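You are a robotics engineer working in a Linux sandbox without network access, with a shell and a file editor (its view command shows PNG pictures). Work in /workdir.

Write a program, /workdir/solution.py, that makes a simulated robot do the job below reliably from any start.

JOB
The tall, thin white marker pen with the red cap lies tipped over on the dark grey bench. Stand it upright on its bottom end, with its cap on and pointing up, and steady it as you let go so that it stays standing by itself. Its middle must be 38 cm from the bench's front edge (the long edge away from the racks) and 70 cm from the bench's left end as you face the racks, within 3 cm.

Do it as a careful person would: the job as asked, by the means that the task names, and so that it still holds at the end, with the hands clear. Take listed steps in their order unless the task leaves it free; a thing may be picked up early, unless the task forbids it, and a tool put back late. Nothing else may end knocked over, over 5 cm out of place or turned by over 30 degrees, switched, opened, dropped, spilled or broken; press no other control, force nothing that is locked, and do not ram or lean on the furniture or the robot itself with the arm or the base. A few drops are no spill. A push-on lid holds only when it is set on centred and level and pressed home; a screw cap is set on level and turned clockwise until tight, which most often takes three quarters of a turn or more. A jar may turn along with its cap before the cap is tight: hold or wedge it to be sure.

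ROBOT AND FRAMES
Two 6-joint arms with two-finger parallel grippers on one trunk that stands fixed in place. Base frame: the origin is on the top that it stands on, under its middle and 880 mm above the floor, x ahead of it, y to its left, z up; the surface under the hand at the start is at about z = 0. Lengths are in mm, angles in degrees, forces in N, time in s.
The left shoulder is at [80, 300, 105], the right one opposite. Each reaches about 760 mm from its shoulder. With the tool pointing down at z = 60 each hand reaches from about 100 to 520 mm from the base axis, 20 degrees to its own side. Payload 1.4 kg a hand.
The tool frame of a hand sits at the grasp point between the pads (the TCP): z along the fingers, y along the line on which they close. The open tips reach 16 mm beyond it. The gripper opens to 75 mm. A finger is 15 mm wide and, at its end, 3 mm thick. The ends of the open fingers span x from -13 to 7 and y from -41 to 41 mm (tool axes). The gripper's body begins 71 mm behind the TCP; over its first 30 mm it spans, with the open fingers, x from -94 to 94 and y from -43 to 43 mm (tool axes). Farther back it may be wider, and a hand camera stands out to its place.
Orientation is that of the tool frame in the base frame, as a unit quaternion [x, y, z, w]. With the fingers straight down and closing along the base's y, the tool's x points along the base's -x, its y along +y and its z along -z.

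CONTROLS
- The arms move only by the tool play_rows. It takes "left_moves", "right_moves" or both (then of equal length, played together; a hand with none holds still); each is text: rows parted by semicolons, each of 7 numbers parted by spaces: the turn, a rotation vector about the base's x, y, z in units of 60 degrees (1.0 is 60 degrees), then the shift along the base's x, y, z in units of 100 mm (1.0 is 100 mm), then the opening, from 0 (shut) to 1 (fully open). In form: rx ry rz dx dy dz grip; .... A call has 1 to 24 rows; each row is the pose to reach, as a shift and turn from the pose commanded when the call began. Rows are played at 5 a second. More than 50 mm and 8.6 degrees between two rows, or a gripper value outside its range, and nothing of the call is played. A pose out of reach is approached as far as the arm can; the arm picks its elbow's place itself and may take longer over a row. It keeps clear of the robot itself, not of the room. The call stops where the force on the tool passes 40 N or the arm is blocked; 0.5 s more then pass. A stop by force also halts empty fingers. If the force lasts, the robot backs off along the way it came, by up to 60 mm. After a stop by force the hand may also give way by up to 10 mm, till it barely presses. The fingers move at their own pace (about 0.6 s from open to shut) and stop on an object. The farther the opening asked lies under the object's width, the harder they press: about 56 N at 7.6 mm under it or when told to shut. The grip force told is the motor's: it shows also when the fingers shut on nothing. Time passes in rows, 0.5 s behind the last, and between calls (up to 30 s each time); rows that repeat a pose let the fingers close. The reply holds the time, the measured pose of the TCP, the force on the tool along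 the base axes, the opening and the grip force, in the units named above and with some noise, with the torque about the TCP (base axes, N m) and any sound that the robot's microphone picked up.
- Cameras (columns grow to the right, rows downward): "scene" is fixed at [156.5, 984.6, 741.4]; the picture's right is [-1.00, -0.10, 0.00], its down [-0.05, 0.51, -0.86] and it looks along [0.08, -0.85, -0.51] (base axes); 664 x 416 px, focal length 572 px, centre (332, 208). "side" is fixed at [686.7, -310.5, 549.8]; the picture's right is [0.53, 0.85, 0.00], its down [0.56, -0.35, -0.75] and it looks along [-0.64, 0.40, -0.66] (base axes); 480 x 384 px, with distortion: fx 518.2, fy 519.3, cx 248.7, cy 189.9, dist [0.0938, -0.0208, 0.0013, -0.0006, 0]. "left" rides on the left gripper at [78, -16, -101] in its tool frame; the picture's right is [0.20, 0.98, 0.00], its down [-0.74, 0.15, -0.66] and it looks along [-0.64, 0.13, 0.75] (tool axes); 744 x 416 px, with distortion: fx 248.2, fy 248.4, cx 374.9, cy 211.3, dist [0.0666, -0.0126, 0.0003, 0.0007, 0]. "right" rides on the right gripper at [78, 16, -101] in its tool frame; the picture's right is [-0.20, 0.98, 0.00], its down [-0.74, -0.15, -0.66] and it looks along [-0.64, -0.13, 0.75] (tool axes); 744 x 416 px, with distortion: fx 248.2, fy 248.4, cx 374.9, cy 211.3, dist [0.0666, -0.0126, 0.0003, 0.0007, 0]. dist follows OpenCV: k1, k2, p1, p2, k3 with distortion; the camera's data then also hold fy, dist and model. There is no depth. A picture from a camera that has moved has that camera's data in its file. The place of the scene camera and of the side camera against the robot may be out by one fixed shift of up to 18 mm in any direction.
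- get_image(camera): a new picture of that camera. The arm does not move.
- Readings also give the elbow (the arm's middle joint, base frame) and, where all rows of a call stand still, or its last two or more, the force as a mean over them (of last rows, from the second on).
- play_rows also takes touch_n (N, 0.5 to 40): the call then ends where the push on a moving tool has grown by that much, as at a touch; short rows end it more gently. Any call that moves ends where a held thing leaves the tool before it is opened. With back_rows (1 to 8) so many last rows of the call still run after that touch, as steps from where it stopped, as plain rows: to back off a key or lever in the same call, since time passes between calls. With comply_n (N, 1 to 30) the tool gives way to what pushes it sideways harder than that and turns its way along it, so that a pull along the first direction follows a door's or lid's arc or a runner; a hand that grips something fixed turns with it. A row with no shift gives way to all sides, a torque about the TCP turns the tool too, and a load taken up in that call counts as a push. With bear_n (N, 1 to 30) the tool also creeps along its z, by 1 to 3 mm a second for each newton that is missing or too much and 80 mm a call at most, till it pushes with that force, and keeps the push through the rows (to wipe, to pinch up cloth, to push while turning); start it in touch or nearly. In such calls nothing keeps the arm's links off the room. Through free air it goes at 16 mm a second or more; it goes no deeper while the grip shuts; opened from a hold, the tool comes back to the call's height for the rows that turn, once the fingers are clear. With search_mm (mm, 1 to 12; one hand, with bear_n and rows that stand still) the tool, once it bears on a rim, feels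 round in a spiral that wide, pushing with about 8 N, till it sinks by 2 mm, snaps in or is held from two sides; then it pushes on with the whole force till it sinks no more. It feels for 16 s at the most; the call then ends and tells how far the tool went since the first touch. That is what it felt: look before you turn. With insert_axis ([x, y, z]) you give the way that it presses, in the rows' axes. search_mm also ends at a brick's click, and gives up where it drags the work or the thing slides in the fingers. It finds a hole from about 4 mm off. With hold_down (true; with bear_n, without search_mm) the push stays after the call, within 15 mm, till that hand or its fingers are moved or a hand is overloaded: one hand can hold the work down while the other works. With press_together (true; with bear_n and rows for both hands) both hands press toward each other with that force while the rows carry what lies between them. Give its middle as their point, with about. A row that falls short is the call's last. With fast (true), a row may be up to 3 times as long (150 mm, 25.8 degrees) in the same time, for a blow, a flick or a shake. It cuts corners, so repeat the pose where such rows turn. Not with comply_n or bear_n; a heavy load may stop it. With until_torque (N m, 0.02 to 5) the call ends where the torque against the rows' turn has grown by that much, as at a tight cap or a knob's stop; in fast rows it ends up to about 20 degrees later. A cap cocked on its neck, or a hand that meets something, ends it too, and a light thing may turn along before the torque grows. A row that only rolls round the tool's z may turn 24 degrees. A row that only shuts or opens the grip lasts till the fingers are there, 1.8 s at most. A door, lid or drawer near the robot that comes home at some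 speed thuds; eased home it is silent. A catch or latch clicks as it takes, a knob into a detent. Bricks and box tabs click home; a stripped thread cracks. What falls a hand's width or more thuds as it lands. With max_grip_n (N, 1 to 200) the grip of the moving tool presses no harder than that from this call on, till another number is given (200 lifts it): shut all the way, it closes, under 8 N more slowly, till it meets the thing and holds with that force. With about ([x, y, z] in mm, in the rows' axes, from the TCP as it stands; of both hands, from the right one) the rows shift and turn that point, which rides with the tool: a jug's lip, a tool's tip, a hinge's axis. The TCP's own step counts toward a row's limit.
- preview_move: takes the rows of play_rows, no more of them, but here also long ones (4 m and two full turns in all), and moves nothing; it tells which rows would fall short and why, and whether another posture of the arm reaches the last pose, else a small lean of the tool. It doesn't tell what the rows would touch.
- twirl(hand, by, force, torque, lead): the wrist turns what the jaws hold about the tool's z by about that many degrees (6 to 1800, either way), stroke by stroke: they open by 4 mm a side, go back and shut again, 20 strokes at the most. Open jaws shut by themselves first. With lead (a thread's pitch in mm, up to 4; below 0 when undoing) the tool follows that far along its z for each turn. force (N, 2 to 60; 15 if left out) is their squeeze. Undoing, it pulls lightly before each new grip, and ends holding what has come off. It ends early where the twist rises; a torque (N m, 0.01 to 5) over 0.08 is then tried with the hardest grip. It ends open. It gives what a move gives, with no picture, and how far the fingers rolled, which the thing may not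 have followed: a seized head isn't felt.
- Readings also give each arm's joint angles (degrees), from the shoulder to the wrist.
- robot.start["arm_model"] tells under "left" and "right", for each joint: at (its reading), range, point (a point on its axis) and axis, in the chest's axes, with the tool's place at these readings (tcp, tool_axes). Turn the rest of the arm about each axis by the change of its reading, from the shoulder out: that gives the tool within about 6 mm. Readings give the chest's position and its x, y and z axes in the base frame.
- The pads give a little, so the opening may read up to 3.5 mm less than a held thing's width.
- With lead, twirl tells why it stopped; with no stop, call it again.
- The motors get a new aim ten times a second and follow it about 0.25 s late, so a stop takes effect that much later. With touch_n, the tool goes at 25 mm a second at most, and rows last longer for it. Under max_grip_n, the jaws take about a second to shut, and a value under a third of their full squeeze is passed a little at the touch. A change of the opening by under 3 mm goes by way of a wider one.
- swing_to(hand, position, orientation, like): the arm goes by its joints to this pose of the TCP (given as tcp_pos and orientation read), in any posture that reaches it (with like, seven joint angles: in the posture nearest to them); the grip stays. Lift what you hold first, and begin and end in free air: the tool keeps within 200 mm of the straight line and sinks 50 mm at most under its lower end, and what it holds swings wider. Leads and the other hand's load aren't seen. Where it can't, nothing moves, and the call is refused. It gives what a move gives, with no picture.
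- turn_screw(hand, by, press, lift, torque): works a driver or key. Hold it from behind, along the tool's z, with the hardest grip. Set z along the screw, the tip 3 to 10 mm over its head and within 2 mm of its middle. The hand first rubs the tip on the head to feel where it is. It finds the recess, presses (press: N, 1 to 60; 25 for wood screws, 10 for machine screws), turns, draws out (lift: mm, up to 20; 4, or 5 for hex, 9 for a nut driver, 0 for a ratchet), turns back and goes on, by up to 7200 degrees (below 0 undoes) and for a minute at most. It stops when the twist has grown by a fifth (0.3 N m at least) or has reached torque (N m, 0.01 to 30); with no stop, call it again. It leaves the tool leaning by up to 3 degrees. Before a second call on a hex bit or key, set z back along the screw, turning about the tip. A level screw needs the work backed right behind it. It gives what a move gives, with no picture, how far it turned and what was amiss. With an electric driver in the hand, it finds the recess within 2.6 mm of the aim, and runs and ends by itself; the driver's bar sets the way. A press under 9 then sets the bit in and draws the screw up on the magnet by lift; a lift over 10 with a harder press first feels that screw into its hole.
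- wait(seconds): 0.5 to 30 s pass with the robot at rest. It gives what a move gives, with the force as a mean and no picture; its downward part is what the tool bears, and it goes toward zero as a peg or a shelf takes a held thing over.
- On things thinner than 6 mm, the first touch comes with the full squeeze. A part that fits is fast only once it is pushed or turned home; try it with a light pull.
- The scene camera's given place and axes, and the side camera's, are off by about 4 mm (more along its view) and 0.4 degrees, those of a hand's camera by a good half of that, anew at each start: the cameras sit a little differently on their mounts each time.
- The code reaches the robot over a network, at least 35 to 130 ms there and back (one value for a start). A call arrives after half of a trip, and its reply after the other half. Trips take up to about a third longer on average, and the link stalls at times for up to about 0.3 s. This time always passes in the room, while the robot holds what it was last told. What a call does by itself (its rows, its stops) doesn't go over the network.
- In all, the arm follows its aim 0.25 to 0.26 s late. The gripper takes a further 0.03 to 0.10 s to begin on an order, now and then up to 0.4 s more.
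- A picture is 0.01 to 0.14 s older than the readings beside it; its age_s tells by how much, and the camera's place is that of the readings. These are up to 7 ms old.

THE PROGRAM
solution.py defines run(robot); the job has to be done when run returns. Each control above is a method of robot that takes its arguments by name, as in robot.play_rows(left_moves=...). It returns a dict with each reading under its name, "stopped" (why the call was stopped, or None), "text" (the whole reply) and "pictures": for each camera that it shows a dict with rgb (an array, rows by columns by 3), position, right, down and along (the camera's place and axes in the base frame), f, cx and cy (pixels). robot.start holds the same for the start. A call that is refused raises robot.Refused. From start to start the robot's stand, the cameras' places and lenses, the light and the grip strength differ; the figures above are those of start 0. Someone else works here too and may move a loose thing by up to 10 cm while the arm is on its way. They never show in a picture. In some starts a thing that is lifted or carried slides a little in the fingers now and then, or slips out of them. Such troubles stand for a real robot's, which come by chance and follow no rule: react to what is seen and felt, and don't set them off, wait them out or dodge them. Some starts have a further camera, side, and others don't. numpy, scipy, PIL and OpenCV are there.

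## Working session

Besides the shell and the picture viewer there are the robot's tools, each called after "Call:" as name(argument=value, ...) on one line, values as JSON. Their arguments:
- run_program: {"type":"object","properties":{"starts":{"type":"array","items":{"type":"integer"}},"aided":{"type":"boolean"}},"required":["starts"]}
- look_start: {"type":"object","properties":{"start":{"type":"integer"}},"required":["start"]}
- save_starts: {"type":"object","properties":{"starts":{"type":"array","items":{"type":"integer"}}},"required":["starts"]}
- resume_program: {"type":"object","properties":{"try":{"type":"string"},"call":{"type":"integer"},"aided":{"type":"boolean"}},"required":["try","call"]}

Start 0 reads:
time: 0.0
left_tcp_pos: [398.4, 297.6, 131.4]
left_orientation: [-0.003, 1.0, -0.003, 0.003]
left_wrist_force: [-1.0, -0.5, 0.8]
left_wrist_torque: [-0.01, -0.02, 0.02]
left_width: 75.3
left_grasp_force: 0.1
left_joint angles: [0.2, 24.7, 0.0, 72.9, 82.1, 89.7, 0.5]
left_elbow: [191.3, 302.0, 347.3]
right_tcp_pos: [239.9, -128.5, 179.0]
right_orientation: [-0.004, 1.0, 0.002, -0.002]
right_wrist_force: [-0.1, -0.8, 0.5]
right_wrist_torque: [-0.02, 0.0, 0.03]
right_width: 75.0
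right_grasp_force: 0.0
right_joint angles: [37.3, 3.3, 0.0, 88.9, 87.8, 89.7, 36.9]
right_elbow: [84.8, -279.7, 367.2]
chest position: [0.0, 0.2, 104.9]
chest axes: [[1.0, -0.0002, 0.0], [0.0002, 1.0, 0.0], [0.0, 0.0, 1.0]]
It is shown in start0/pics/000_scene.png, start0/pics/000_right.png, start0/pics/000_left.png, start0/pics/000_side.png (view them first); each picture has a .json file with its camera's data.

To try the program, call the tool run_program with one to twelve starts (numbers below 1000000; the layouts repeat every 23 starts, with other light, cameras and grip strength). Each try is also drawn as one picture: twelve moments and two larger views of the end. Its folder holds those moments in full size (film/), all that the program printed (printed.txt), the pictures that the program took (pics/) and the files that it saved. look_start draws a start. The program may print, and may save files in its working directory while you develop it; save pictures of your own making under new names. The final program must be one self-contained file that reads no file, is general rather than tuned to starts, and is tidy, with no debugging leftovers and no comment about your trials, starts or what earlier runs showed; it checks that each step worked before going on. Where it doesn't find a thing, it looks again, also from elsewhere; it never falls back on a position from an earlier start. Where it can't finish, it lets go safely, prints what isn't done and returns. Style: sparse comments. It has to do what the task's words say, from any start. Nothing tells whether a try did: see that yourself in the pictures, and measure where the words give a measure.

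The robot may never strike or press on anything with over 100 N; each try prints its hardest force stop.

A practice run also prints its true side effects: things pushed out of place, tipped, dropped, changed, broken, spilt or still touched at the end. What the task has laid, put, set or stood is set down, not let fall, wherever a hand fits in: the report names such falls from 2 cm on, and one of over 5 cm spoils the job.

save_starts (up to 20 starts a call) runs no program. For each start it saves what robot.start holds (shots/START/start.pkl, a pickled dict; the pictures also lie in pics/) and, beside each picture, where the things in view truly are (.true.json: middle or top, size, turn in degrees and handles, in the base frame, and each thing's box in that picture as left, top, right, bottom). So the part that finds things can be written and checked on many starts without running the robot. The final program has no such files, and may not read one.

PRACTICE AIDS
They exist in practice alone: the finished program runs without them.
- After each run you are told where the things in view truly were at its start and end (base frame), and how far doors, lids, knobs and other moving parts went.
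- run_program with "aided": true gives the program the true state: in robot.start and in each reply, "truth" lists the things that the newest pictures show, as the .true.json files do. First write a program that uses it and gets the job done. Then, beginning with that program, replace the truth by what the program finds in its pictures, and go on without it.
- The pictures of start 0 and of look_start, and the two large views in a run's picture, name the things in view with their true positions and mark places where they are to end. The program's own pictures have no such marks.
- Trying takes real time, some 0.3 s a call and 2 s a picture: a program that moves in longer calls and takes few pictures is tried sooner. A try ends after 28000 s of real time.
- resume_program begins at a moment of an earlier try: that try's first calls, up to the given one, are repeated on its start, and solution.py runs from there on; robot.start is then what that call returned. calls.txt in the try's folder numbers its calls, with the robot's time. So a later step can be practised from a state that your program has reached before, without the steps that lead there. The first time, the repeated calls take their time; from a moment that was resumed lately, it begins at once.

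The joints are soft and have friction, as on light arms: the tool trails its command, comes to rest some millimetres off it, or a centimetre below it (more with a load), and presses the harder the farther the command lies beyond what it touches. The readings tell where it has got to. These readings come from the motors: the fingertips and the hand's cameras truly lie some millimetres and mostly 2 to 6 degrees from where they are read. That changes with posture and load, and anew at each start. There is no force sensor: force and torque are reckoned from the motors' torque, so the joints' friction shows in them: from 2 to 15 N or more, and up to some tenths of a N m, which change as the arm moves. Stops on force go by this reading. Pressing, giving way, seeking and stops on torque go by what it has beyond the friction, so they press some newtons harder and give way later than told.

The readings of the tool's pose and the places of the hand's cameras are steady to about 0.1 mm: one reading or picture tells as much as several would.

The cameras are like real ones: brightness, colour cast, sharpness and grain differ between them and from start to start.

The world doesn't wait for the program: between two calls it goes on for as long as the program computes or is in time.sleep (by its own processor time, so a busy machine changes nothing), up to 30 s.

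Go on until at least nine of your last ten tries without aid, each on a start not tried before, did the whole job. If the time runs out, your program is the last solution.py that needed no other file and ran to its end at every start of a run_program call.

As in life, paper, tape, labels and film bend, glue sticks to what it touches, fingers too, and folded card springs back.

```bash
cd /workdir; ls -laR . | head -50; cat start0/pics/*.json; nproc; python3 -c "import cv2, scipy, numpy; print(cv2.__version__, scipy.__version__, numpy.__version__)"
```

```text
.:
total 16
drwxr-xr-x  4 agent agent 4096 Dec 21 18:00 .
drwxr-xr-x 22 root  root  4096 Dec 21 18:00 ..
drwxr-xr-x  2 agent agent 4096 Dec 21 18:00 pics
drwxr-xr-x  3 agent agent 4096 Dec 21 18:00 start0

./pics:
total 8
drwxr-xr-x 2 agent agent 4096 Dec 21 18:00 .
drwxr-xr-x 4 agent agent 4096 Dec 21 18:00 ..

./start0:
total 12
drwxr-xr-x 3 agent agent 4096 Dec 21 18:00 .
drwxr-xr-x 4 agent agent 4096 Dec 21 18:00 ..
drwxr-xr-x 2 agent agent 4096 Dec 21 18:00 pics

./start0/pics:
total 1368
drwxr-xr-x 2 agent agent   4096 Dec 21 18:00 .
drwxr-xr-x 3 agent agent   4096 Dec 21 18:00 ..
-rw-r--r-- 1 agent agent    273 Jan  1  1970 000_left.json
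-rw-r--r-- 1 agent agent 345079 Jan  1  1970 000_left.png
-rw-r--r-- 1 agent agent    275 Jan  1  1970 000_right.json
-rw-r--r-- 1 agent agent 391532 Jan  1  1970 000_right.png
-rw-r--r-- 1 agent agent    194 Jan  1  1970 000_scene.json
-rw-r--r-- 1 agent agent 397763 Jan  1  1970 000_scene.png
-rw-r--r-- 1 agent agent    271 Jan  1  1970 000_side.json
-rw-r--r-- 1 agent agent 231039 Jan  1  1970 000_side.png
{"position": [319.2, 280.6, 232.1], "right": [-0.2083, 0.9781, -0.0078], "down": [0.7346, 0.1617, 0.659], "along": [0.6458, 0.1315, -0.7521], "f": 248.2, "cx": 374.9, "cy": 211.3, "fy": 248.4, "dist": [0.0666, -0.0126, 0.0003, 0.0007, 0], "model": "radial", "age_s": 0.042}{"position": [162.6, -112.7, 279.3], "right": [0.1959, 0.9806, 0.0021], "down": [0.7426, -0.1498, 0.6528], "along": [0.6405, -0.1264, -0.7575], "f": 248.2, "cx": 374.9, "cy": 211.3, "fy": 248.4, "dist": [0.0666, -0.0126, 0.0003, 0.0007, 0], "model": "radial", "age_s": 0.033}{"position": [156.5, 984.6, 741.4], "right": [-0.9951, -0.0989, 0.0], "down": [-0.0509, 0.5123, -0.8573], "along": [0.0848, -0.8531, -0.5149], "f": 571.5, "cx": 332.0, "cy": 208.0, "age_s": 0.1}{"position": [686.7, -310.5, 549.8], "right": [0.5252, 0.851, 0.0], "down": [0.5609, -0.3462, -0.752], "along": [-0.6399, 0.395, -0.6592], "f": 518.2, "cx": 248.7, "cy": 189.9, "fy": 519.3, "dist": [0.0938, -0.0208, 0.0013, -0.0006, 0], "model": "radial", "age_s": 0.115}2
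4.12.0 1.16.1 2.3.5
```

View /workdir/start0/pics/000_scene.png

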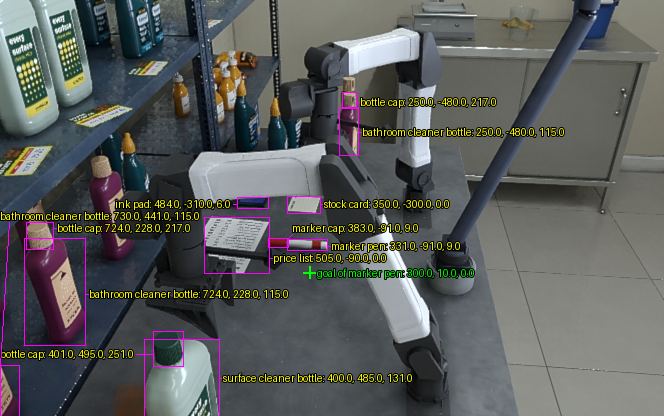

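View /workdir/start0/pics/000_right.png

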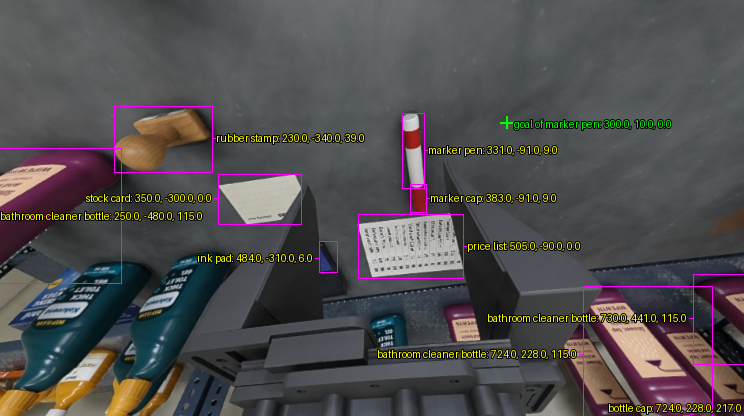

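View /workdir/start0/pics/000_left.png

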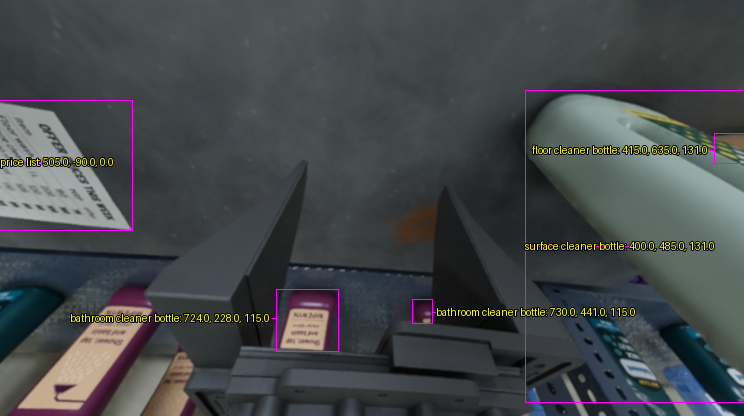

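View /workdir/start0/pics/000_side.png

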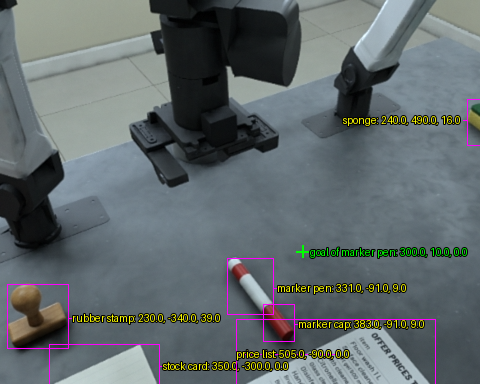

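Call:
save_starts(starts=[0,1,2,3,4,5,6,7,8,9,10,11,12,13,14,15,16,17,18,19])

```text
shots/0: start.pkl, pics/000_scene.true.json, pics/000_right.true.json, pics/000_left.true.json, pics/000_side.true.json
shots/1: start.pkl, pics/000_scene.true.json, pics/000_right.true.json, pics/000_left.true.json, pics/000_side.true.json
shots/2: start.pkl, pics/000_scene.true.json, pics/000_right.true.json, pics/000_left.true.json, pics/000_side.true.json
shots/3: start.pkl, pics/000_scene.true.json, pics/000_right.true.json, pics/000_left.true.json, pics/000_side.true.json
shots/4: start.pkl, pics/000_scene.true.json, pics/000_right.true.json, pics/000_left.true.json, pics/000_side.true.json
shots/5: start.pkl, pics/000_scene.true.json, pics/000_right.true.json, pics/000_left.true.json, pics/000_side.true.json
shots/6: start.pkl, pics/000_scene.true.json, pics/000_right.true.json, pics/000_left.true.json, pics/000_side.true.json
shots/7: start.pkl, pics/000_scene.true.json, pics/000_right.true.json, pics/000_left.true.json, pics/000_side.true.json
shots/8: start.pkl, pics/000_scene.true.json, pics/000_right.true.json, pics/000_left.true.json, pics/000_side.true.json
shots/9: start.pkl, pics/000_scene.true.json, pics/000_right.true.json, pics/000_left.true.json, pics/000_side.true.json
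shots/10: start.pkl, pics/000_scene.true.json, pics/000_right.true.json, pics/000_left.true.json, pics/000_side.true.json
shots/11: start.pkl, pics/000_scene.true.json, pics/000_right.true.json, pics/000_left.true.json, pics/000_side.true.json
shots/12: start.pkl, pics/000_scene.true.json, pics/000_right.true.json, pics/000_left.true.json, pics/000_side.true.json
shots/13: start.pkl, pics/000_scene.true.json, pics/000_right.true.json, pics/000_left.true.json, pics/000_side.true.json
shots/14: start.pkl, pics/000_scene.true.json, pics/000_right.true.json, pics/000_left.true.json, pics/000_side.true.json
shots/15: start.pkl, pics/000_scene.true.json, pics/000_right.true.json, pics/000_left.true.json, pics/000_side.true.json
shots/16: start.pkl, pics/000_scene.true.json, pics/000_right.true.json, pics/000_left.true.json, pics/000_side.true.json
shots/17: start.pkl, pics/000_scene.true.json, pics/000_right.true.json, pics/000_left.true.json, pics/000_side.true.json
shots/18: start.pkl, pics/000_scene.true.json, pics/000_right.true.json, pics/000_left.true.json, pics/000_side.true.json
shots/19: start.pkl, pics/000_scene.true.json, pics/000_right.true.json, pics/000_left.true.json, pics/000_side.true.json
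```

Call:
look_start(start=1)

```text
time: 0.0
left_tcp_pos: [303.9, 248.8, 178.4]
left_orientation: [0.003, 1.0, -0.002, -0.003]
left_wrist_force: [-1.2, 1.0, -1.4]
left_wrist_torque: [0.04, 0.01, 0.01]
left_width: 75.3
left_grasp_force: 0.1
left_joint angles: [9.9, 5.7, 0.0, 86.4, 88.1, 89.7, 9.7]
left_elbow: [105.7, 291.4, 370.1]
right_tcp_pos: [387.9, -219.7, 131.2]
right_orientation: [-0.002, 1.0, 0.003, 0.0]
right_wrist_force: [0.1, 0.5, 0.2]
right_wrist_torque: [0.0, 0.01, -0.02]
right_width: 75.0
right_grasp_force: 0.0
right_joint angles: [12.1, 24.5, 0.0, 73.3, 82.2, 89.7, 11.8]
right_elbow: [187.0, -271.2, 345.9]
chest position: [-0.0, 0.0, 104.9]
chest axes: [[1.0, 0.0, 0.0], [0.0, 1.0, 0.0], [0.0, 0.0, 1.0]]
pictures: runs/002_start1/pics/000_scene.png, runs/002_start1/pics/000_right.png, runs/002_start1/pics/000_left.png, runs/002_start1/pics/000_side.png
```

Call:
save_starts(starts=[20,21,22,23,24,25,26,27,28,29,30,31,32,33,34,35,36,37,38,39])

```text
shots/20: start.pkl, pics/000_scene.true.json, pics/000_right.true.json, pics/000_left.true.json, pics/000_side.true.json
shots/21: start.pkl, pics/000_scene.true.json, pics/000_right.true.json, pics/000_left.true.json, pics/000_side.true.json
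shots/22: start.pkl, pics/000_scene.true.json, pics/000_right.true.json, pics/000_left.true.json, pics/000_side.true.json
shots/23: start.pkl, pics/000_scene.true.json, pics/000_right.true.json, pics/000_left.true.json, pics/000_side.true.json
shots/24: start.pkl, pics/000_scene.true.json, pics/000_right.true.json, pics/000_left.true.json, pics/000_side.true.json
shots/25: start.pkl, pics/000_scene.true.json, pics/000_right.true.json, pics/000_left.true.json, pics/000_side.true.json
shots/26: start.pkl, pics/000_scene.true.json, pics/000_right.true.json, pics/000_left.true.json, pics/000_side.true.json
shots/27: start.pkl, pics/000_scene.true.json, pics/000_right.true.json, pics/000_left.true.json, pics/000_side.true.json
shots/28: start.pkl, pics/000_scene.true.json, pics/000_right.true.json, pics/000_left.true.json, pics/000_side.true.json
shots/29: start.pkl, pics/000_scene.true.json, pics/000_right.true.json, pics/000_left.true.json, pics/000_side.true.json
shots/30: start.pkl, pics/000_scene.true.json, pics/000_right.true.json, pics/000_left.true.json, pics/000_side.true.json
shots/31: start.pkl, pics/000_scene.true.json, pics/000_right.true.json, pics/000_left.true.json, pics/000_side.true.json
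shots/32: start.pkl, pics/000_scene.true.json, pics/000_right.true.json, pics/000_left.true.json, pics/000_side.true.json
shots/33: start.pkl, pics/000_scene.true.json, pics/000_right.true.json, pics/000_left.true.json, pics/000_side.true.json
shots/34: start.pkl, pics/000_scene.true.json, pics/000_right.true.json, pics/000_left.true.json, pics/000_side.true.json
shots/35: start.pkl, pics/000_scene.true.json, pics/000_right.true.json, pics/000_left.true.json, pics/000_side.true.json
shots/36: start.pkl, pics/000_scene.true.json, pics/000_right.true.json, pics/000_left.true.json, pics/000_side.true.json
shots/37: start.pkl, pics/000_scene.true.json, pics/000_right.true.json, pics/000_left.true.json, pics/000_side.true.json
shots/38: start.pkl, pics/000_scene.true.json, pics/000_right.true.json, pics/000_left.true.json, pics/000_side.true.json
shots/39: start.pkl, pics/000_scene.true.json, pics/000_right.true.json, pics/000_left.true.json, pics/000_side.true.json
```

```bash
cd /workdir; ls shots/0 shots/0/pics; python3 -c "
import pickle
d=pickle.load(open('shots/0/start.pkl','rb'))
for k,v in d.items():
    if k=='pictures':
        for c,p in v.items():
            print(c,{a:(b if a!='rgb' else b.shape) for a,b in p.items()})
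    else: print(k,':',v)
"; cat shots/0/pics/000_scene.true.json; echo; cat shots/0/pics/000_right.true.json
```

```text
shots/0:
pics
start.pkl

shots/0/pics:
000_left.json
000_left.png
000_left.true.json
000_right.json
000_right.png
000_right.true.json
000_scene.json
000_scene.png
000_scene.true.json
000_side.json
000_side.png
000_side.true.json
stopped : None
text : time: 0.0
left_tcp_pos: [398.4, 297.6, 131.4]
left_orientation: [-0.003, 1.0, -0.003, 0.003]
left_wrist_force: [-1.0, -0.5, 0.8]
left_wrist_torque: [-0.01, -0.02, 0.02]
left_width: 75.3
left_grasp_force: 0.1
left_joint angles: [0.2, 24.7, 0.0, 72.9, 82.1, 89.7, 0.5]
left_elbow: [191.3, 302.0, 347.3]
right_tcp_pos: [239.9, -128.5, 179.0]
right_orientation: [-0.004, 1.0, 0.002, -0.002]
right_wrist_force: [-0.1, -0.8, 0.5]
right_wrist_torque: [-0.02, 0.0, 0.03]
right_width: 75.0
right_grasp_force: 0.0
right_joint angles: [37.3, 3.3, 0.0, 88.9, 87.8, 89.7, 36.9]
right_elbow: [84.8, -279.7, 367.2]
chest position: [0.0, 0.2, 104.9]
chest axes: [[1.0, -0.0002, 0.0], [0.0002, 1.0, 0.0], [0.0, 0.0, 1.0]]
time : 0.0
left_tcp_pos : [398.4, 297.6, 131.4]
left_orientation : [-0.003, 1.0, -0.003, 0.003]
left_wrist_force : [-1.0, -0.5, 0.8]
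left_wrist_torque : [-0.01, -0.02, 0.02]
left_width : 75.3
left_grasp_force : 0.1
left_joint angles : [0.2, 24.7, 0.0, 72.9, 82.1, 89.7, 0.5]
left_elbow : [191.3, 302.0, 347.3]
right_tcp_pos : [239.9, -128.5, 179.0]
right_orientation : [-0.004, 1.0, 0.002, -0.002]
right_wrist_force : [-0.1, -0.8, 0.5]
right_wrist_torque : [-0.02, 0.0, 0.03]
right_width : 75.0
right_grasp_force : 0.0
right_joint angles : [37.3, 3.3, 0.0, 88.9, 87.8, 89.7, 36.9]
right_elbow : [84.8, -279.7, 367.2]
chest position : [0.0, 0.2, 104.9]
chest axes : [[1.0, -0.0002, 0.0], [0.0002, 1.0, 0.0], [0.0, 0.0, 1.0]]
scene {'position': array([156.5, 984.6, 741.4]), 'right': array([-0.9951, -0.0989,  0.    ]), 'down': array([-0.0509,  0.5123, -0.8573]), 'along': array([ 0.0848, -0.8531, -0.5149]), 'f': 571.5, 'cx': 332.0, 'cy': 208.0, 'age_s': 0.1, 'rgb': (416, 664, 3)}
right {'position': array([ 162.6, -112.7,  279.3]), 'right': array([0.1959, 0.9806, 0.0021]), 'down': array([ 0.7426, -0.1498,  0.6528]), 'along': array([ 0.6405, -0.1264, -0.7575]), 'f': 248.2, 'cx': 374.9, 'cy': 211.3, 'fy': 248.4, 'dist': array([ 0.0666, -0.0126,  0.0003,  0.0007,  0.    ]), 'model': 'radial', 'age_s': 0.033, 'rgb': (416, 744, 3)}
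left {'position': array([319.2, 280.6, 232.1]), 'right': array([-0.2083,  0.9781, -0.0078]), 'down': array([0.7346, 0.1617, 0.659 ]), 'along': array([ 0.6458,  0.1315, -0.7521]), 'f': 248.2, 'cx': 374.9, 'cy': 211.3, 'fy': 248.4, 'dist': array([ 0.0666, -0.0126,  0.0003,  0.0007,  0.    ]), 'model': 'radial', 'age_s': 0.042, 'rgb': (416, 744, 3)}
side {'position': array([ 686.7, -310.5,  549.8]), 'right': array([0.5252, 0.851 , 0.    ]), 'down': array([ 0.5609, -0.3462, -0.752 ]), 'along': array([-0.6399,  0.395 , -0.6592]), 'f': 518.2, 'cx': 248.7, 'cy': 189.9, 'fy': 519.3, 'dist': array([ 0.0938, -0.0208,  0.0013, -0.0006,  0.    ]), 'model': 'radial', 'age_s': 0.115, 'rgb': (384, 480, 3)}
arm_model : {'left': {'at': [0.2, 24.68, 0.0, 72.94, 82.06, 89.67, 0.49], 'range': [[-148.0, 173.0], [-88.0, 118.0], [0.0, 0.0], [2.0, 175.0], [-88.0, 88.0], [2.0, 178.0], [-118.0, 118.0]], 'point': [[60.0, 300.0, -40.9], [80.0, 299.9, 0.0], [80.0, 299.9, 0.0], [190.3, 299.5, 239.9], [441.0, 298.7, 266.9], [480.9, 298.5, 193.1], [441.6, 298.5, 157.6]], 'axis': [[0.0, 0.0, -1.0], [0.0035, 1.0, 0.0], [0.0, 0.0, 0.0], [0.0035, 1.0, 0.0], [0.0035, 1.0, 0.0], [1.0, -0.0035, 0.0054], [-0.0054, 0.0058, 1.0]], 'slides': [False, False, False, False, False, False, False], 'tcp': [398.4, 297.5, 26.3], 'tool_axes': [[-1.0, -0.0051, -0.0054], [-0.0051, 1.0, -0.0058], [0.0054, -0.0058, -1.0]]}, 'right': {'at': [37.31, 3.31, 0.0, 88.92, 87.81, 89.68, 36.93], 'range': [[-148.0, 173.0], [-88.0, 118.0], [0.0, 0.0], [2.0, 175.0], [-88.0, 88.0], [2.0, 178.0], [-118.0, 118.0]], 'point': [[60.0, -300.0, -40.9], [75.9, -287.9, 0.0], [75.9, -287.9, 0.0], [88.0, -278.6, 263.6], [284.6, -128.8, 314.0], [316.0, -104.9, 240.0], [284.4, -128.7, 204.7]], 'axis': [[0.0, 0.0, 1.0], [-0.6062, 0.7953, 0.0], [0.0, 0.0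, 0.0], [-0.6062, 0.7953, 0.0], [-0.6062, 0.7953, 0.0], [-0.7953, -0.6062, 0.0007], [-0.0039, 0.0039, -1.0]], 'slides': [False, False, False, False, False, False, False], 'tcp': [239.9, -128.5, 73.9], 'tool_axes': [[-1.0, -0.0067, 0.0039], [-0.0067, 1.0, 0.0039], [-0.0039, 0.0039, -1.0]]}}
{"time_s": 0.0, "things": [{"name": "marker pen", "centre": [331.0, -91.0, 9.0], "size": [18.0, 17.0, 122.0], "yaw": -90.0, "tilt": 90, "foot_top_z": [-2.0, 20.0], "box": [287, 239, 327, 250]}, {"name": "pricing bench", "top": [277.0, 10.0, 0.0], "size": [1380.0, 703.0], "yaw": -90.0}, {"name": "surface cleaner bottle", "centre": [400.0, 485.0, 131.0], "size": [111.0, 60.0, 261.0], "yaw": -96.0, "tilt": 0, "foot_top_z": [0.0, 261.0], "box": [144, 339, 219, 416]}, {"name": "marker cap", "centre": [383.0, -91.0, 9.0], "size": [18.0, 18.0, 44.0], "yaw": -90.0, "tilt": 90, "foot_top_z": [-2.0, 20.0], "box": [268, 238, 288, 247]}, {"name": "bottle cap", "centre": [401.0, 495.0, 251.0], "size": [32.0, 32.0, 28.0], "yaw": -96.0, "tilt": 0, "foot_top_z": [237.0, 265.0], "box": [153, 331, 183, 366]}, {"name": "rubber stamp", "centre": [230.0, -340.0, 39.0], "size": [62.0, 32.0, 78.0], "yaw": -90.0, "tilt": 0, "foot_top_z": [0.0, 78.0], "handles": [[230.0, -340.0, 61.0]]}, {"name": "stock card", "centre": [350.0, -300.0, 0.0], "size": [105.0, 74.0, 0.0], "yaw": -93.0, "tilt": 0, "foot_top_z": [0.0, 1.0], "box": [287, 196, 320, 213]}, {"name": "sponge", "centre": [240.0, 490.0, 16.0], "corners": [[289.0, 512.0, 3.0], [201.0, 527.0, 3.0], [191.0, 468.0, 17.0], [279.0, 453.0, 29.0]], "top_z": 32.0}, {"name": "price list", "centre": [505.0, -90.0, 0.0], "corners": [[586.0, 9.0, 0.0], [439.0, 20.0, 0.0], [424.0, -190.0, 0.0], [571.0, -200.0, 0.0]], "top_z": 1.0, "box": [204, 217, 269, 273]}, {"name":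 "bathroom cleaner bottle", "centre": [724.0, 228.0, 115.0], "size": [78.0, 45.0, 230.0], "yaw": -90.0, "tilt": 0, "foot_top_z": [0.0, 230.0], "box": [24, 238, 85, 345]}, {"name": "floor cleaner bottle", "centre": [415.0, 635.0, 131.0], "size": [106.0, 57.0, 261.0], "yaw": -82.0, "tilt": 0, "foot_top_z": [0.0, 261.0]}, {"name": "bottle cap", "centre": [724.0, 228.0, 217.0], "size": [36.0, 36.0, 34.0], "yaw": -90.0, "tilt": 0, "foot_top_z": [200.0, 234.0], "box": [26, 222, 53, 249]}, {"name": "ink pad", "centre": [484.0, -310.0, 6.0], "size": [110.0, 72.0, 12.0], "yaw": -90.0, "tilt": 0, "foot_top_z": [0.0, 12.0], "box": [237, 197, 268, 208]}, {"name": "bottle cap", "centre": [250.0, -480.0, 217.0], "size": [36.0, 36.0, 34.0], "yaw": -97.0, "tilt": 0, "foot_top_z": [200.0, 234.0], "box": [342, 92, 356, 108]}, {"name": "bathroom cleaner bottle", "centre": [730.0, 441.0, 115.0], "size": [78.0, 45.0, 230.0], "yaw": -86.0, "tilt": 0, "foot_top_z": [0.0, 230.0], "box": [0, 365, 19, 416]}, {"name": "bathroom cleaner bottle", "centre": [250.0, -480.0, 115.0], "size": [78.0, 45.0, 230.0], "yaw": -97.0, "tilt": 0, "foot_top_z": [0.0, 230.0], "box": [339, 107, 358, 155]}]}
{"time_s": 0.0, "things": [{"name": "marker pen", "centre": [331.0, -91.0, 9.0], "size": [18.0, 17.0, 122.0], "yaw": -90.0, "tilt": 90, "foot_top_z": [-2.0, 20.0], "box": [402, 113, 424, 188]}, {"name": "pricing bench", "top": [277.0, 10.0, 0.0], "size": [1380.0, 703.0], "yaw": -90.0}, {"name": "surface cleaner bottle", "centre": [400.0, 485.0, 131.0], "size": [111.0, 60.0, 261.0], "yaw": -96.0, "tilt": 0, "foot_top_z": [0.0, 261.0]}, {"name": "marker cap", "centre": [383.0, -91.0, 9.0], "size": [18.0, 18.0, 44.0], "yaw": -90.0, "tilt": 90, "foot_top_z": [-2.0, 20.0], "box": [410, 184, 426, 212]}, {"name": "bottle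 cap", "centre": [401.0, 495.0, 251.0], "size": [32.0, 32.0, 28.0], "yaw": -96.0, "tilt": 0, "foot_top_z": [237.0, 265.0]}, {"name": "rubber stamp", "centre": [230.0, -340.0, 39.0], "size": [62.0, 32.0, 78.0], "yaw": -90.0, "tilt": 0, "foot_top_z": [0.0, 78.0], "handles": [[230.0, -340.0, 61.0]], "box": [114, 106, 212, 172]}, {"name": "stock card", "centre": [350.0, -300.0, 0.0], "size": [105.0, 74.0, 0.0], "yaw": -93.0, "tilt": 0, "foot_top_z": [0.0, 1.0], "box": [218, 174, 301, 224]}, {"name": "sponge", "centre": [240.0, 490.0, 16.0], "corners": [[289.0, 512.0, 3.0], [201.0, 527.0, 3.0], [191.0, 468.0, 17.0], [279.0, 453.0, 29.0]], "top_z": 32.0}, {"name": "price list", "centre": [505.0, -90.0, 0.0], "corners": [[586.0, 9.0, 0.0], [439.0, 20.0, 0.0], [424.0, -190.0, 0.0], [571.0, -200.0, 0.0]], "top_z": 1.0, "box": [358, 214, 463, 278]}, {"name": "bathroom cleaner bottle", "centre": [724.0, 228.0, 115.0], "size": [78.0, 45.0, 230.0], "yaw": -90.0, "tilt": 0, "foot_top_z": [0.0, 230.0], "box": [583, 286, 712, 421]}, {"name": "floor cleaner bottle", "centre": [415.0, 635.0, 131.0], "size": [106.0, 57.0, 261.0], "yaw": -82.0, "tilt": 0, "foot_top_z": [0.0, 261.0]}, {"name": "bottle cap", "centre": [724.0, 228.0, 217.0], "size": [36.0, 36.0, 34.0], "yaw": -90.0, "tilt": 0, "foot_top_z": [200.0, 234.0], "box": [672, 417, 715, 434]}, {"name": "ink pad", "centre": [484.0, -310.0, 6.0], "size": [110.0, 72.0, 12.0], "yaw": -90.0, "tilt": 0, "foot_top_z": [0.0, 12.0], "box": [319, 241, 337, 272]}, {"name": "bottle cap", "centre": [250.0, -480.0, 217.0], "size": [36.0, 36.0, 34.0], "yaw": -97.0, "tilt": 0, "foot_top_z": [200.0, 234.0]}, {"name": "bathroom cleaner bottle", "centre": [730.0, 441.0, 115.0], "size": [78.0, 45.0, 230.0], "yaw": -86.0, "tilt": 0, "foot_top_z": [0.0, 230.0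], "box": [693, 274, 773, 364]}, {"name": "bathroom cleaner bottle", "centre": [250.0, -480.0, 115.0], "size": [78.0, 45.0, 230.0], "yaw": -97.0, "tilt": 0, "foot_top_z": [0.0, 230.0], "box": [-21, 148, 121, 283]}]}
```

View /workdir/runs/002_start1/pics/000_scene.png

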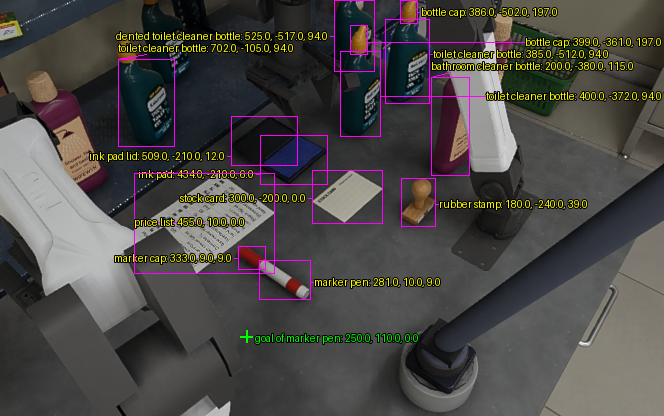

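```bash
cd /workdir; cat > tab.py <<'E'
import pickle, json, glob, numpy as np, sys
def truth(s):
    T={}
    for f in glob.glob(f'shots/{s}/pics/*.true.json'):
        for t in json.load(open(f))['things']:
            T[(t['name'],tuple(t.get('centre',t.get('top',[0]))))]=t
    return list(T.values())
if __name__=='__main__':
  for s in range(40):
    d=pickle.load(open(f'shots/{s}/start.pkl','rb'))
    T=truth(s)
    g=lambda n:[t for t in T if t['name']==n]
    p=g('marker pen');c=g('marker cap');b=[t for t in T if 'bench' in t['name']]
    print(s,list(d['pictures']),'pen',[(t['centre'],t['size'],t['yaw']) for t in p],'cap',[t['centre'] for t in c],'bench',[(t['top'],t['size'],t['yaw']) for t in b])
    print('    scene',d['pictures']['scene']['position'],d['pictures']['scene']['along'],d['pictures']['scene']['f'],d['pictures']['scene']['rgb'].shape,'side',d['pictures'].get('side',{}).get('position'),'L',d['left_tcp_pos'],'R',d['right_tcp_pos'])
E
python3 tab.py
```

```text
0 ['scene', 'right', 'left', 'side'] pen [([331.0, -91.0, 9.0], [18.0, 17.0, 122.0], -90.0)] cap [[383.0, -91.0, 9.0]] bench [([277.0, 10.0, 0.0], [1380.0, 703.0], -90.0)]
    scene [156.5 984.6 741.4] [ 0.0848 -0.8531 -0.5149] 571.5 (416, 664, 3) side [ 686.7 -310.5  549.8] L [398.4, 297.6, 131.4] R [239.9, -128.5, 179.0]
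1 ['scene', 'right', 'left', 'side'] pen [([281.0, 10.0, 9.0], [18.0, 17.0, 122.0], -90.0)] cap [[333.0, 9.0, 9.0]] bench [([226.0, 110.0, 0.0], [1380.0, 703.0], -90.0)]
    scene [-116.7  367.   727.3] [ 0.4142 -0.5338 -0.7373] 571.5 (416, 664, 3) side [ -12.5 -406.9  727.4] L [303.9, 248.8, 178.4] R [387.9, -219.7, 131.2]
2 ['scene', 'right', 'left', 'side'] pen [([281.0, -40.0, 9.0], [18.0, 17.0, 122.0], -90.0)] cap [[333.0, -41.0, 9.0]] bench [([226.0, 60.0, 0.0], [1380.0, 703.0], -90.0)]
    scene [-54.2 250.5 750. ] [ 0.3613 -0.4323 -0.8262] 571.5 (416, 664, 3) side [-117.1 -625.8 1035.1] L [242.0, 123.8, 178.7] R [398.9, -297.3, 131.1]
3 ['scene', 'right', 'left', 'side'] pen [([331.0, -91.0, 9.0], [18.0, 17.0, 122.0], -90.0)] cap [[383.0, -91.0, 9.0]] bench [([277.0, 10.0, 0.0], [1380.0, 703.0], -90.0)]
    scene [277.  484.4 754.3] [-0.0792 -0.5461 -0.834 ] 503.9 (416, 664, 3) side [-122.1 -219.3  743.8] L [399.5, 297.8, 115.8] R [276.3, -185.6, 178.8]
4 ['scene', 'right', 'left', 'side'] pen [([281.0, 10.0, 9.0], [18.0, 17.0, 122.0], -90.0)] cap [[333.0, 9.0, 9.0]] bench [([226.0, 110.0, 0.0], [1380.0, 703.0], -90.0)]
    scene [ -55.6 -492.9  628.1] [ 0.2723  0.7495 -0.6034] 571.5 (416, 664, 3) side [-315.6 -999.4 1116.1] L [272.7, 191.0, 178.9] R [387.1, -219.4, 132.1]
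5 ['scene', 'right', 'left', 'side'] pen [([281.0, -40.0, 9.0], [18.0, 17.0, 122.0], -90.0)] cap [[333.0, -41.0, 9.0]] bench [([226.0, 60.0, 0.0], [1380.0, 703.0], -90.0)]
    scene [-172.9  311.5  641.7] [ 0.5515 -0.5077 -0.6619] 571.5 (416, 664, 3) side [-195.4 -457.5  642.9] L [241.1, 126.9, 178.8] R [398.5, -296.6, 131.2]
6 ['scene', 'right', 'left', 'side'] pen [([331.0, -91.0, 9.0], [18.0, 17.0, 122.0], -90.0)] cap [[383.0, -91.0, 9.0]] bench [([277.0, 10.0, 0.0], [1380.0, 703.0], -90.0)]
    scene [ 232.8  692.1 1034.2] [-0.0035 -0.5839 -0.8118] 571.5 (416, 664, 3) side [ -85.3 -254.2  753.1] L [396.2, 297.0, 144.0] R [269.5, -195.5, 178.8]
7 ['scene', 'right', 'left', 'side'] pen [([281.0, 10.0, 9.0], [18.0, 17.0, 122.0], -90.0)] cap [[333.0, 9.0, 9.0]] bench [([226.0, 110.0, 0.0], [1380.0, 703.0], -90.0)]
    scene [-140.1  298.3  754.9] [ 0.4549 -0.4294 -0.7802] 571.5 (416, 664, 3) side [  -2.1 -606.6 1035. ] L [306.5, 247.7, 178.1] R [389.6, -219.4, 130.7]
8 ['scene', 'right', 'left', 'side'] pen [([281.0, -40.0, 9.0], [18.0, 17.0, 122.0], -90.0)] cap [[333.0, -41.0, 9.0]] bench [([226.0, 60.0, 0.0], [1380.0, 703.0], -90.0)]
    scene [ -61.7 -497.   720.3] [ 0.4037  0.6015 -0.6894] 571.5 (416, 664, 3) side [-315.   624.7  966.9] L [399.1, 297.3, 127.7] R [400.0, -297.1, 130.6]
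9 ['scene', 'right', 'left', 'side'] pen [([281.0, 10.0, 9.0], [18.0, 17.0, 122.0], -90.0)] cap [[333.0, 9.0, 9.0]] bench [([226.0, 110.0, 0.0], [1380.0, 703.0], -90.0)]
    scene [ -57.3 -414.1  698. ] [ 0.2981  0.6542 -0.6951] 571.5 (416, 664, 3) side [-394.7 -948.3 1124.1] L [278.2, 182.0, 178.7] R [388.6, -219.4, 131.0]
10 ['scene', 'right', 'left', 'side'] pen [([281.0, -40.0, 9.0], [18.0, 17.0, 122.0], -90.0)] cap [[333.0, -41.0, 9.0]] bench [([226.0, 60.0, 0.0], [1380.0, 703.0], -90.0)]
    scene [ -89.8 -563.4  635.6] [ 0.441   0.6822 -0.5831] 571.5 (416, 664, 3) side [-207.8  484.6  636.1] L [398.4, 297.2, 132.4] R [398.4, -297.3, 131.1]
11 ['scene', 'right', 'left', 'side'] pen [([281.0, 10.0, 9.0], [18.0, 17.0, 122.0], -90.0)] cap [[333.0, 9.0, 9.0]] bench [([226.0, 110.0, 0.0], [1380.0, 703.0], -90.0)]
    scene [-137.  -590.1 1002.1] [ 0.354   0.5613 -0.7481] 571.5 (416, 664, 3) side [-92.8 373.4 731.5] L [316.0, 238.6, 177.3] R [389.0, -219.3, 131.2]
12 ['scene', 'right', 'left', 'side'] pen [([281.0, -40.0, 9.0], [18.0, 17.0, 122.0], -90.0)] cap [[333.0, -41.0, 9.0]] bench [([226.0, 60.0, 0.0], [1380.0, 703.0], -90.0)]
    scene [-222.8 -733.2  906.7] [ 0.4268  0.6297 -0.6491] 571.5 (416, 664, 3) side [-141.8  409.6  550.2] L [240.8, 125.6, 178.7] R [397.9, -297.4, 131.1]
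13 ['scene', 'right', 'left', 'side'] pen [([281.0, -41.0, 9.0], [18.0, 17.0, 122.0], -90.0)] cap [[333.0, -41.0, 9.0]] bench [([227.0, 60.0, 0.0], [1380.0, 703.0], -90.0)]
    scene [-163.2 -312.   638.3] [ 0.5035  0.5352 -0.6783] 571.5 (416, 664, 3) side [-145.7  336.9  638.8] L [241.5, 125.1, 178.8] R [245.4, -117.1, 178.4]
14 ['scene', 'right', 'left', 'side'] pen [([281.0, -40.0, 9.0], [18.0, 17.0, 122.0], -90.0)] cap [[333.0, -41.0, 9.0]] bench [([226.0, 60.0, 0.0], [1380.0, 703.0], -90.0)]
    scene [-119.2  518.2  666.6] [ 0.5016 -0.6203 -0.6029] 571.5 (416, 664, 3) side [-155.5 -495.5  666.3] L [398.6, 297.3, 131.8] R [398.8, -297.8, 131.3]
15 ['scene', 'right', 'left', 'side'] pen [([281.0, -41.0, 9.0], [18.0, 17.0, 122.0], -90.0)] cap [[333.0, -41.0, 9.0]] bench [([227.0, 60.0, 0.0], [1380.0, 703.0], -90.0)]
    scene [-63.2 450.6 733.2] [ 0.2947 -0.6458 -0.7044] 571.5 (416, 664, 3) side [-331.7  833.1 1319.5] L [400.0, 297.1, 111.7] R [247.6, -117.8, 178.0]
16 ['scene', 'right', 'left', 'side'] pen [([281.0, -41.0, 9.0], [18.0, 17.0, 122.0], -90.0)] cap [[333.0, -41.0, 9.0]] bench [([227.0, 60.0, 0.0], [1380.0, 703.0], -90.0)]
    scene [-182.3  679.   968.8] [ 0.4059 -0.5811 -0.7054] 571.5 (416, 664, 3) side [-705.7 1480.3 1223.9] L [398.4, 297.2, 133.6] R [249.9, -107.6, 177.6]
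17 ['scene', 'right', 'left', 'side'] pen [([281.0, -41.0, 9.0], [18.0, 17.0, 122.0], -90.0)] cap [[333.0, -41.0, 9.0]] bench [([227.0, 60.0, 0.0], [1380.0, 703.0], -90.0)]
    scene [ 564.3 -255.   628. ] [-0.4931  0.4093 -0.7677] 571.5 (416, 664, 3) side [ 72.4  63.6 813.9] L [247.0, 114.4, 178.1] R [250.0, -107.7, 177.8]
18 ['scene', 'right', 'left', 'side'] pen [([281.0, -40.0, 9.0], [18.0, 17.0, 122.0], -90.0)] cap [[333.0, -41.0, 9.0]] bench [([226.0, 60.0, 0.0], [1380.0, 703.0], -90.0)]
    scene [-114.5 -533.5  637.3] [ 0.4781  0.6489 -0.5919] 571.5 (416, 664, 3) side [-31.4 278.  746.1] L [241.3, 126.2, 178.7] R [399.4, -297.5, 130.7]
19 ['scene', 'right', 'left', 'side'] pen [([281.0, -40.0, 9.0], [18.0, 17.0, 122.0], -90.0)] cap [[333.0, -41.0, 9.0]] bench [([226.0, 60.0, 0.0], [1380.0, 703.0], -90.0)]
    scene [ -90.6 -464.   706.8] [ 0.3271  0.6493 -0.6866] 571.5 (416, 664, 3) side [-379.8 -849.3 1281.4] L [242.1, 124.1, 178.8] R [397.5, -297.6, 131.2]
20 ['scene', 'right', 'left', 'side'] pen [([281.0, -40.0, 9.0], [18.0, 17.0, 122.0], -90.0)] cap [[333.0, -41.0, 9.0]] bench [([226.0, 60.0, 0.0], [1380.0, 703.0], -90.0)]
    scene [-221.7  395.9  521.4] [ 0.619  -0.6238 -0.4772] 571.5 (416, 664, 3) side [-502.6 -703.   693.5] L [237.6, 133.2, 178.8] R [398.3, -297.8, 131.0]
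21 ['scene', 'right', 'left', 'side'] pen [([281.0, -40.0, 9.0], [18.0, 17.0, 122.0], -90.0)] cap [[333.0, -41.0, 9.0]] bench [([226.0, 60.0, 0.0], [1380.0, 703.0], -90.0)]
    scene [-278.8 -653.7  937.5] [ 0.4805  0.5558 -0.6784] 571.5 (416, 664, 3) side [ 757.2 -263.9  583.5] L [245.2, 118.5, 178.3] R [397.3, -297.5, 131.7]
22 ['scene', 'right', 'left', 'side'] pen [([281.0, -41.0, 9.0], [18.0, 17.0, 122.0], -90.0)] cap [[333.0, -41.0, 9.0]] bench [([227.0, 60.0, 0.0], [1380.0, 703.0], -90.0)]
    scene [-93.8 281.3 699.4] [ 0.4061 -0.4831 -0.7757] 571.5 (416, 664, 3) side [-175.4 -324.1  622.2] L [242.5, 122.5, 178.6] R [246.9, -114.2, 178.2]
23 ['scene', 'right', 'left', 'side'] pen [([331.0, -91.0, 9.0], [18.0, 17.0, 122.0], -90.0)] cap [[383.0, -91.0, 9.0]] bench [([277.0, 10.0, 0.0], [1380.0, 703.0], -90.0)]
    scene [628.7 472.9 607.2] [-0.5272 -0.6342 -0.5656] 571.5 (416, 664, 3) side [ 610.5 -315.1  665.4] L [398.8, 297.2, 131.1] R [270.3, -194.0, 179.0]
24 ['scene', 'right', 'left', 'side'] pen [([281.0, 10.0, 9.0], [18.0, 17.0, 122.0], -90.0)] cap [[333.0, 9.0, 9.0]] bench [([226.0, 110.0, 0.0], [1380.0, 703.0], -90.0)]
    scene [  11.  -386.4  740.6] [ 0.1897  0.6233 -0.7587] 571.5 (416, 664, 3) side [ -298.7 -1011.2  1112.1] L [281.1, 177.1, 178.6] R [388.1, -219.4, 131.3]
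25 ['scene', 'right', 'left', 'side'] pen [([281.0, -40.0, 9.0], [18.0, 17.0, 122.0], -90.0)] cap [[333.0, -41.0, 9.0]] bench [([226.0, 60.0, 0.0], [1380.0, 703.0], -90.0)]
    scene [-143.1 -522.4  626.7] [ 0.5147  0.6317 -0.5796] 571.5 (416, 664, 3) side [-501.  -973.6 1107. ] L [245.5, 117.5, 178.4] R [398.7, -297.5, 131.1]
26 ['scene', 'right', 'left', 'side'] pen [([331.0, -91.0, 9.0], [18.0, 17.0, 122.0], -90.0)] cap [[383.0, -91.0, 9.0]] bench [([277.0, 10.0, 0.0], [1380.0, 703.0], -90.0)]
    scene [ 800.6 -121.   573.9] [-0.7758  0.1248 -0.6185] 571.5 (416, 664, 3) side [169.7 695.  515.6] L [399.7, 297.5, 116.0] R [280.7, -178.7, 178.5]
27 ['scene', 'right', 'left', 'side'] pen [([281.0, 10.0, 9.0], [18.0, 17.0, 122.0], -90.0)] cap [[333.0, 9.0, 9.0]] bench [([226.0, 110.0, 0.0], [1380.0, 703.0], -90.0)]
    scene [-111.  -466.9  621.2] [ 0.3686  0.7158 -0.5931] 571.5 (416, 664, 3) side [-369.9 -858.4 1216.1] L [269.5, 194.9, 178.9] R [387.2, -219.4, 132.0]
28 ['scene', 'right', 'left', 'side'] pen [([281.0, -40.0, 9.0], [18.0, 17.0, 122.0], -90.0)] cap [[333.0, -41.0, 9.0]] bench [([226.0, 60.0, 0.0], [1380.0, 703.0], -90.0)]
    scene [-165.9 -545.5  589.8] [ 0.54    0.653  -0.5311] 571.5 (416, 664, 3) side [ -537.9 -1033.7  1020.7] L [287.6, 167.9, 177.4] R [398.5, -296.6, 131.0]
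29 ['scene', 'right', 'left', 'side'] pen [([331.0, -91.0, 9.0], [18.0, 17.0, 122.0], -90.0)] cap [[383.0, -91.0, 9.0]] bench [([277.0, 10.0, 0.0], [1380.0, 703.0], -90.0)]
    scene [-197.9 -256.   635.7] [ 0.6301  0.4035 -0.6635] 571.5 (416, 664, 3) side [ 537.7 -992.1 1113.4] L [396.2, 296.9, 143.8] R [243.4, -122.3, 178.9]
30 ['scene', 'right', 'left', 'side'] pen [([281.0, 10.0, 9.0], [18.0, 17.0, 122.0], -90.0)] cap [[333.0, 9.0, 9.0]] bench [([226.0, 110.0, 0.0], [1380.0, 703.0], -90.0)]
    scene [-101.  -542.5  546.5] [ 0.4628  0.7366 -0.4931] 571.5 (416, 664, 3) side [-170.1  452.   545.2] L [282.7, 175.9, 178.1] R [389.7, -219.5, 130.7]
31 ['scene', 'right', 'left', 'side'] pen [([281.0, -41.0, 9.0], [18.0, 17.0, 122.0], -90.0)] cap [[333.0, -41.0, 9.0]] bench [([227.0, 60.0, 0.0], [1380.0, 703.0], -90.0)]
    scene [-235.  -412.6  477.7] [ 0.6005  0.6607 -0.4505] 571.5 (416, 664, 3) side [ 677.8 -197.6  537.4] L [241.5, 125.1, 178.9] R [251.8, -107.8, 177.5]
32 ['scene', 'right', 'left', 'side'] pen [([281.0, 10.0, 9.0], [18.0, 17.0, 122.0], -90.0)] cap [[333.0, 9.0, 9.0]] bench [([226.0, 110.0, 0.0], [1380.0, 703.0], -90.0)]
    scene [-172.5  315.   730.3] [ 0.4966 -0.4481 -0.7434] 571.5 (416, 664, 3) side [740.7 313.5 564.1] L [299.5, 255.4, 178.6] R [388.3, -219.5, 131.2]
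33 ['scene', 'right', 'left', 'side'] pen [([281.0, -40.0, 9.0], [18.0, 17.0, 122.0], -90.0)] cap [[333.0, -41.0, 9.0]] bench [([226.0, 60.0, 0.0], [1380.0, 703.0], -90.0)]
    scene [-105.5 -599.8  570.4] [ 0.4634  0.7267 -0.5071] 571.5 (416, 664, 3) side [-158.6  392.3  569.4] L [241.3, 125.3, 179.0] R [398.5, -297.2, 131.1]
34 ['scene', 'right', 'left', 'side'] pen [([281.0, 10.0, 9.0], [18.0, 17.0, 122.0], -90.0)] cap [[333.0, 9.0, 9.0]] bench [([226.0, 110.0, 0.0], [1380.0, 703.0], -90.0)]
    scene [-207.6 -674.8  895.8] [ 0.4178  0.6323 -0.6524] 571.5 (416, 664, 3) side [-5.000e-01  8.004e+02  8.241e+02] L [274.4, 190.0, 178.6] R [389.2, -218.8, 130.9]
35 ['scene', 'right', 'left', 'side'] pen [([281.0, -41.0, 9.0], [18.0, 17.0, 122.0], -90.0)] cap [[333.0, -41.0, 9.0]] bench [([227.0, 60.0, 0.0], [1380.0, 703.0], -90.0)]
    scene [  76.2 -547.5  521.9] [ 0.1288  0.8314 -0.5406] 571.5 (416, 664, 3) side [ 639.7 -298.5  520.8] L [247.7, 111.9, 177.9] R [249.4, -108.1, 177.6]
36 ['scene', 'right', 'left', 'side'] pen [([281.0, -40.0, 9.0], [18.0, 17.0, 122.0], -90.0)] cap [] bench [([226.0, 60.0, 0.0], [1380.0, 703.0], -90.0)]
    scene [-161.2  505.   652. ] [ 0.5575 -0.5985 -0.5754] 571.5 (416, 664, 3) side [-126.7 -528.1  651.5] L [397.9, 297.4, 132.1] R [398.2, -297.4, 130.9]
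37 ['scene', 'right', 'left', 'side'] pen [([281.0, -40.0, 9.0], [18.0, 17.0, 122.0], -90.0)] cap [[333.0, -41.0, 9.0]] bench [([226.0, 60.0, 0.0], [1380.0, 703.0], -90.0)]
    scene [-214.8 -470.8  613.8] [ 0.6055  0.5595 -0.566 ] 571.5 (416, 664, 3) side [-97.3 233.8 737. ] L [243.6, 120.9, 178.6] R [398.4, -297.7, 131.1]
38 ['scene', 'right', 'left', 'side'] pen [([281.0, -40.0, 9.0], [18.0, 17.0, 122.0], -90.0)] cap [[333.0, -41.0, 9.0]] bench [([226.0, 60.0, 0.0], [1380.0, 703.0], -90.0)]
    scene [-149.6 -553.5  609. ] [ 0.5139  0.6592 -0.5489] 571.5 (416, 664, 3) side [-200.3  572.8  536.2] L [399.8, 297.2, 109.4] R [400.2, -297.5, 130.4]
39 ['scene', 'right', 'left', 'side'] pen [([281.0, -40.0, 9.0], [18.0, 17.0, 122.0], -90.0)] cap [[333.0, -41.0, 9.0]] bench [([226.0, 60.0, 0.0], [1380.0, 703.0], -90.0)]
    scene [-66.1 238.8 753.2] [ 0.3813 -0.4062 -0.8304] 571.5 (416, 664, 3) side [   3.2 -453.2  754.3] L [239.9, 127.6, 179.0] R [398.2, -297.3, 131.1]
```

```bash
cd /workdir; mkdir -p dev; cat > sheet.py <<'E'
import pickle, numpy as np, cv2, sys
def sheet(ims, cols, out, labels=None, cell=None):
    if cell is None:
        h=max(i.shape[0] for i in ims); w=max(i.shape[1] for i in ims)
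    else: w,h=cell
    rows=(len(ims)+cols-1)//cols
    S=np.zeros((rows*h,cols*w,3),np.uint8)
    for k,i in enumerate(ims):
        if cell is not None:
            sc=min(w/i.shape[1],h/i.shape[0]); i=cv2.resize(i,None,fx=sc,fy=sc,interpolation=cv2.INTER_AREA)[:h,:w]
        i=i.copy()
        if labels: cv2.putText(i,str(labels[k]),(5,20),0,0.7,(255,255,0),2)
        r,c=divmod(k,cols); S[r*h:r*h+i.shape[0],c*w:c*w+i.shape[1]]=i
    cv2.imwrite(out,S[...,::-1])
if __name__=='__main__':
    cam=sys.argv[1]; ss=[int(a) for a in sys.argv[3:]]
    ims=[pickle.load(open(f'shots/{s}/start.pkl','rb'))['pictures'][cam]['rgb'] for s in ss]
    sheet(ims,3,sys.argv[2],ss)
E
python3 sheet.py scene dev/a.png 0 1 2 3 4 5 6 7 8 9 10 11; python3 sheet.py scene dev/b.png 12 13 14 15 16 17 18 19 20 21 22 23;python3 sheet.py side dev/c.png 0 1 2 3 4 5 6 7 8 9 10 11
```

```text
(no output)
```

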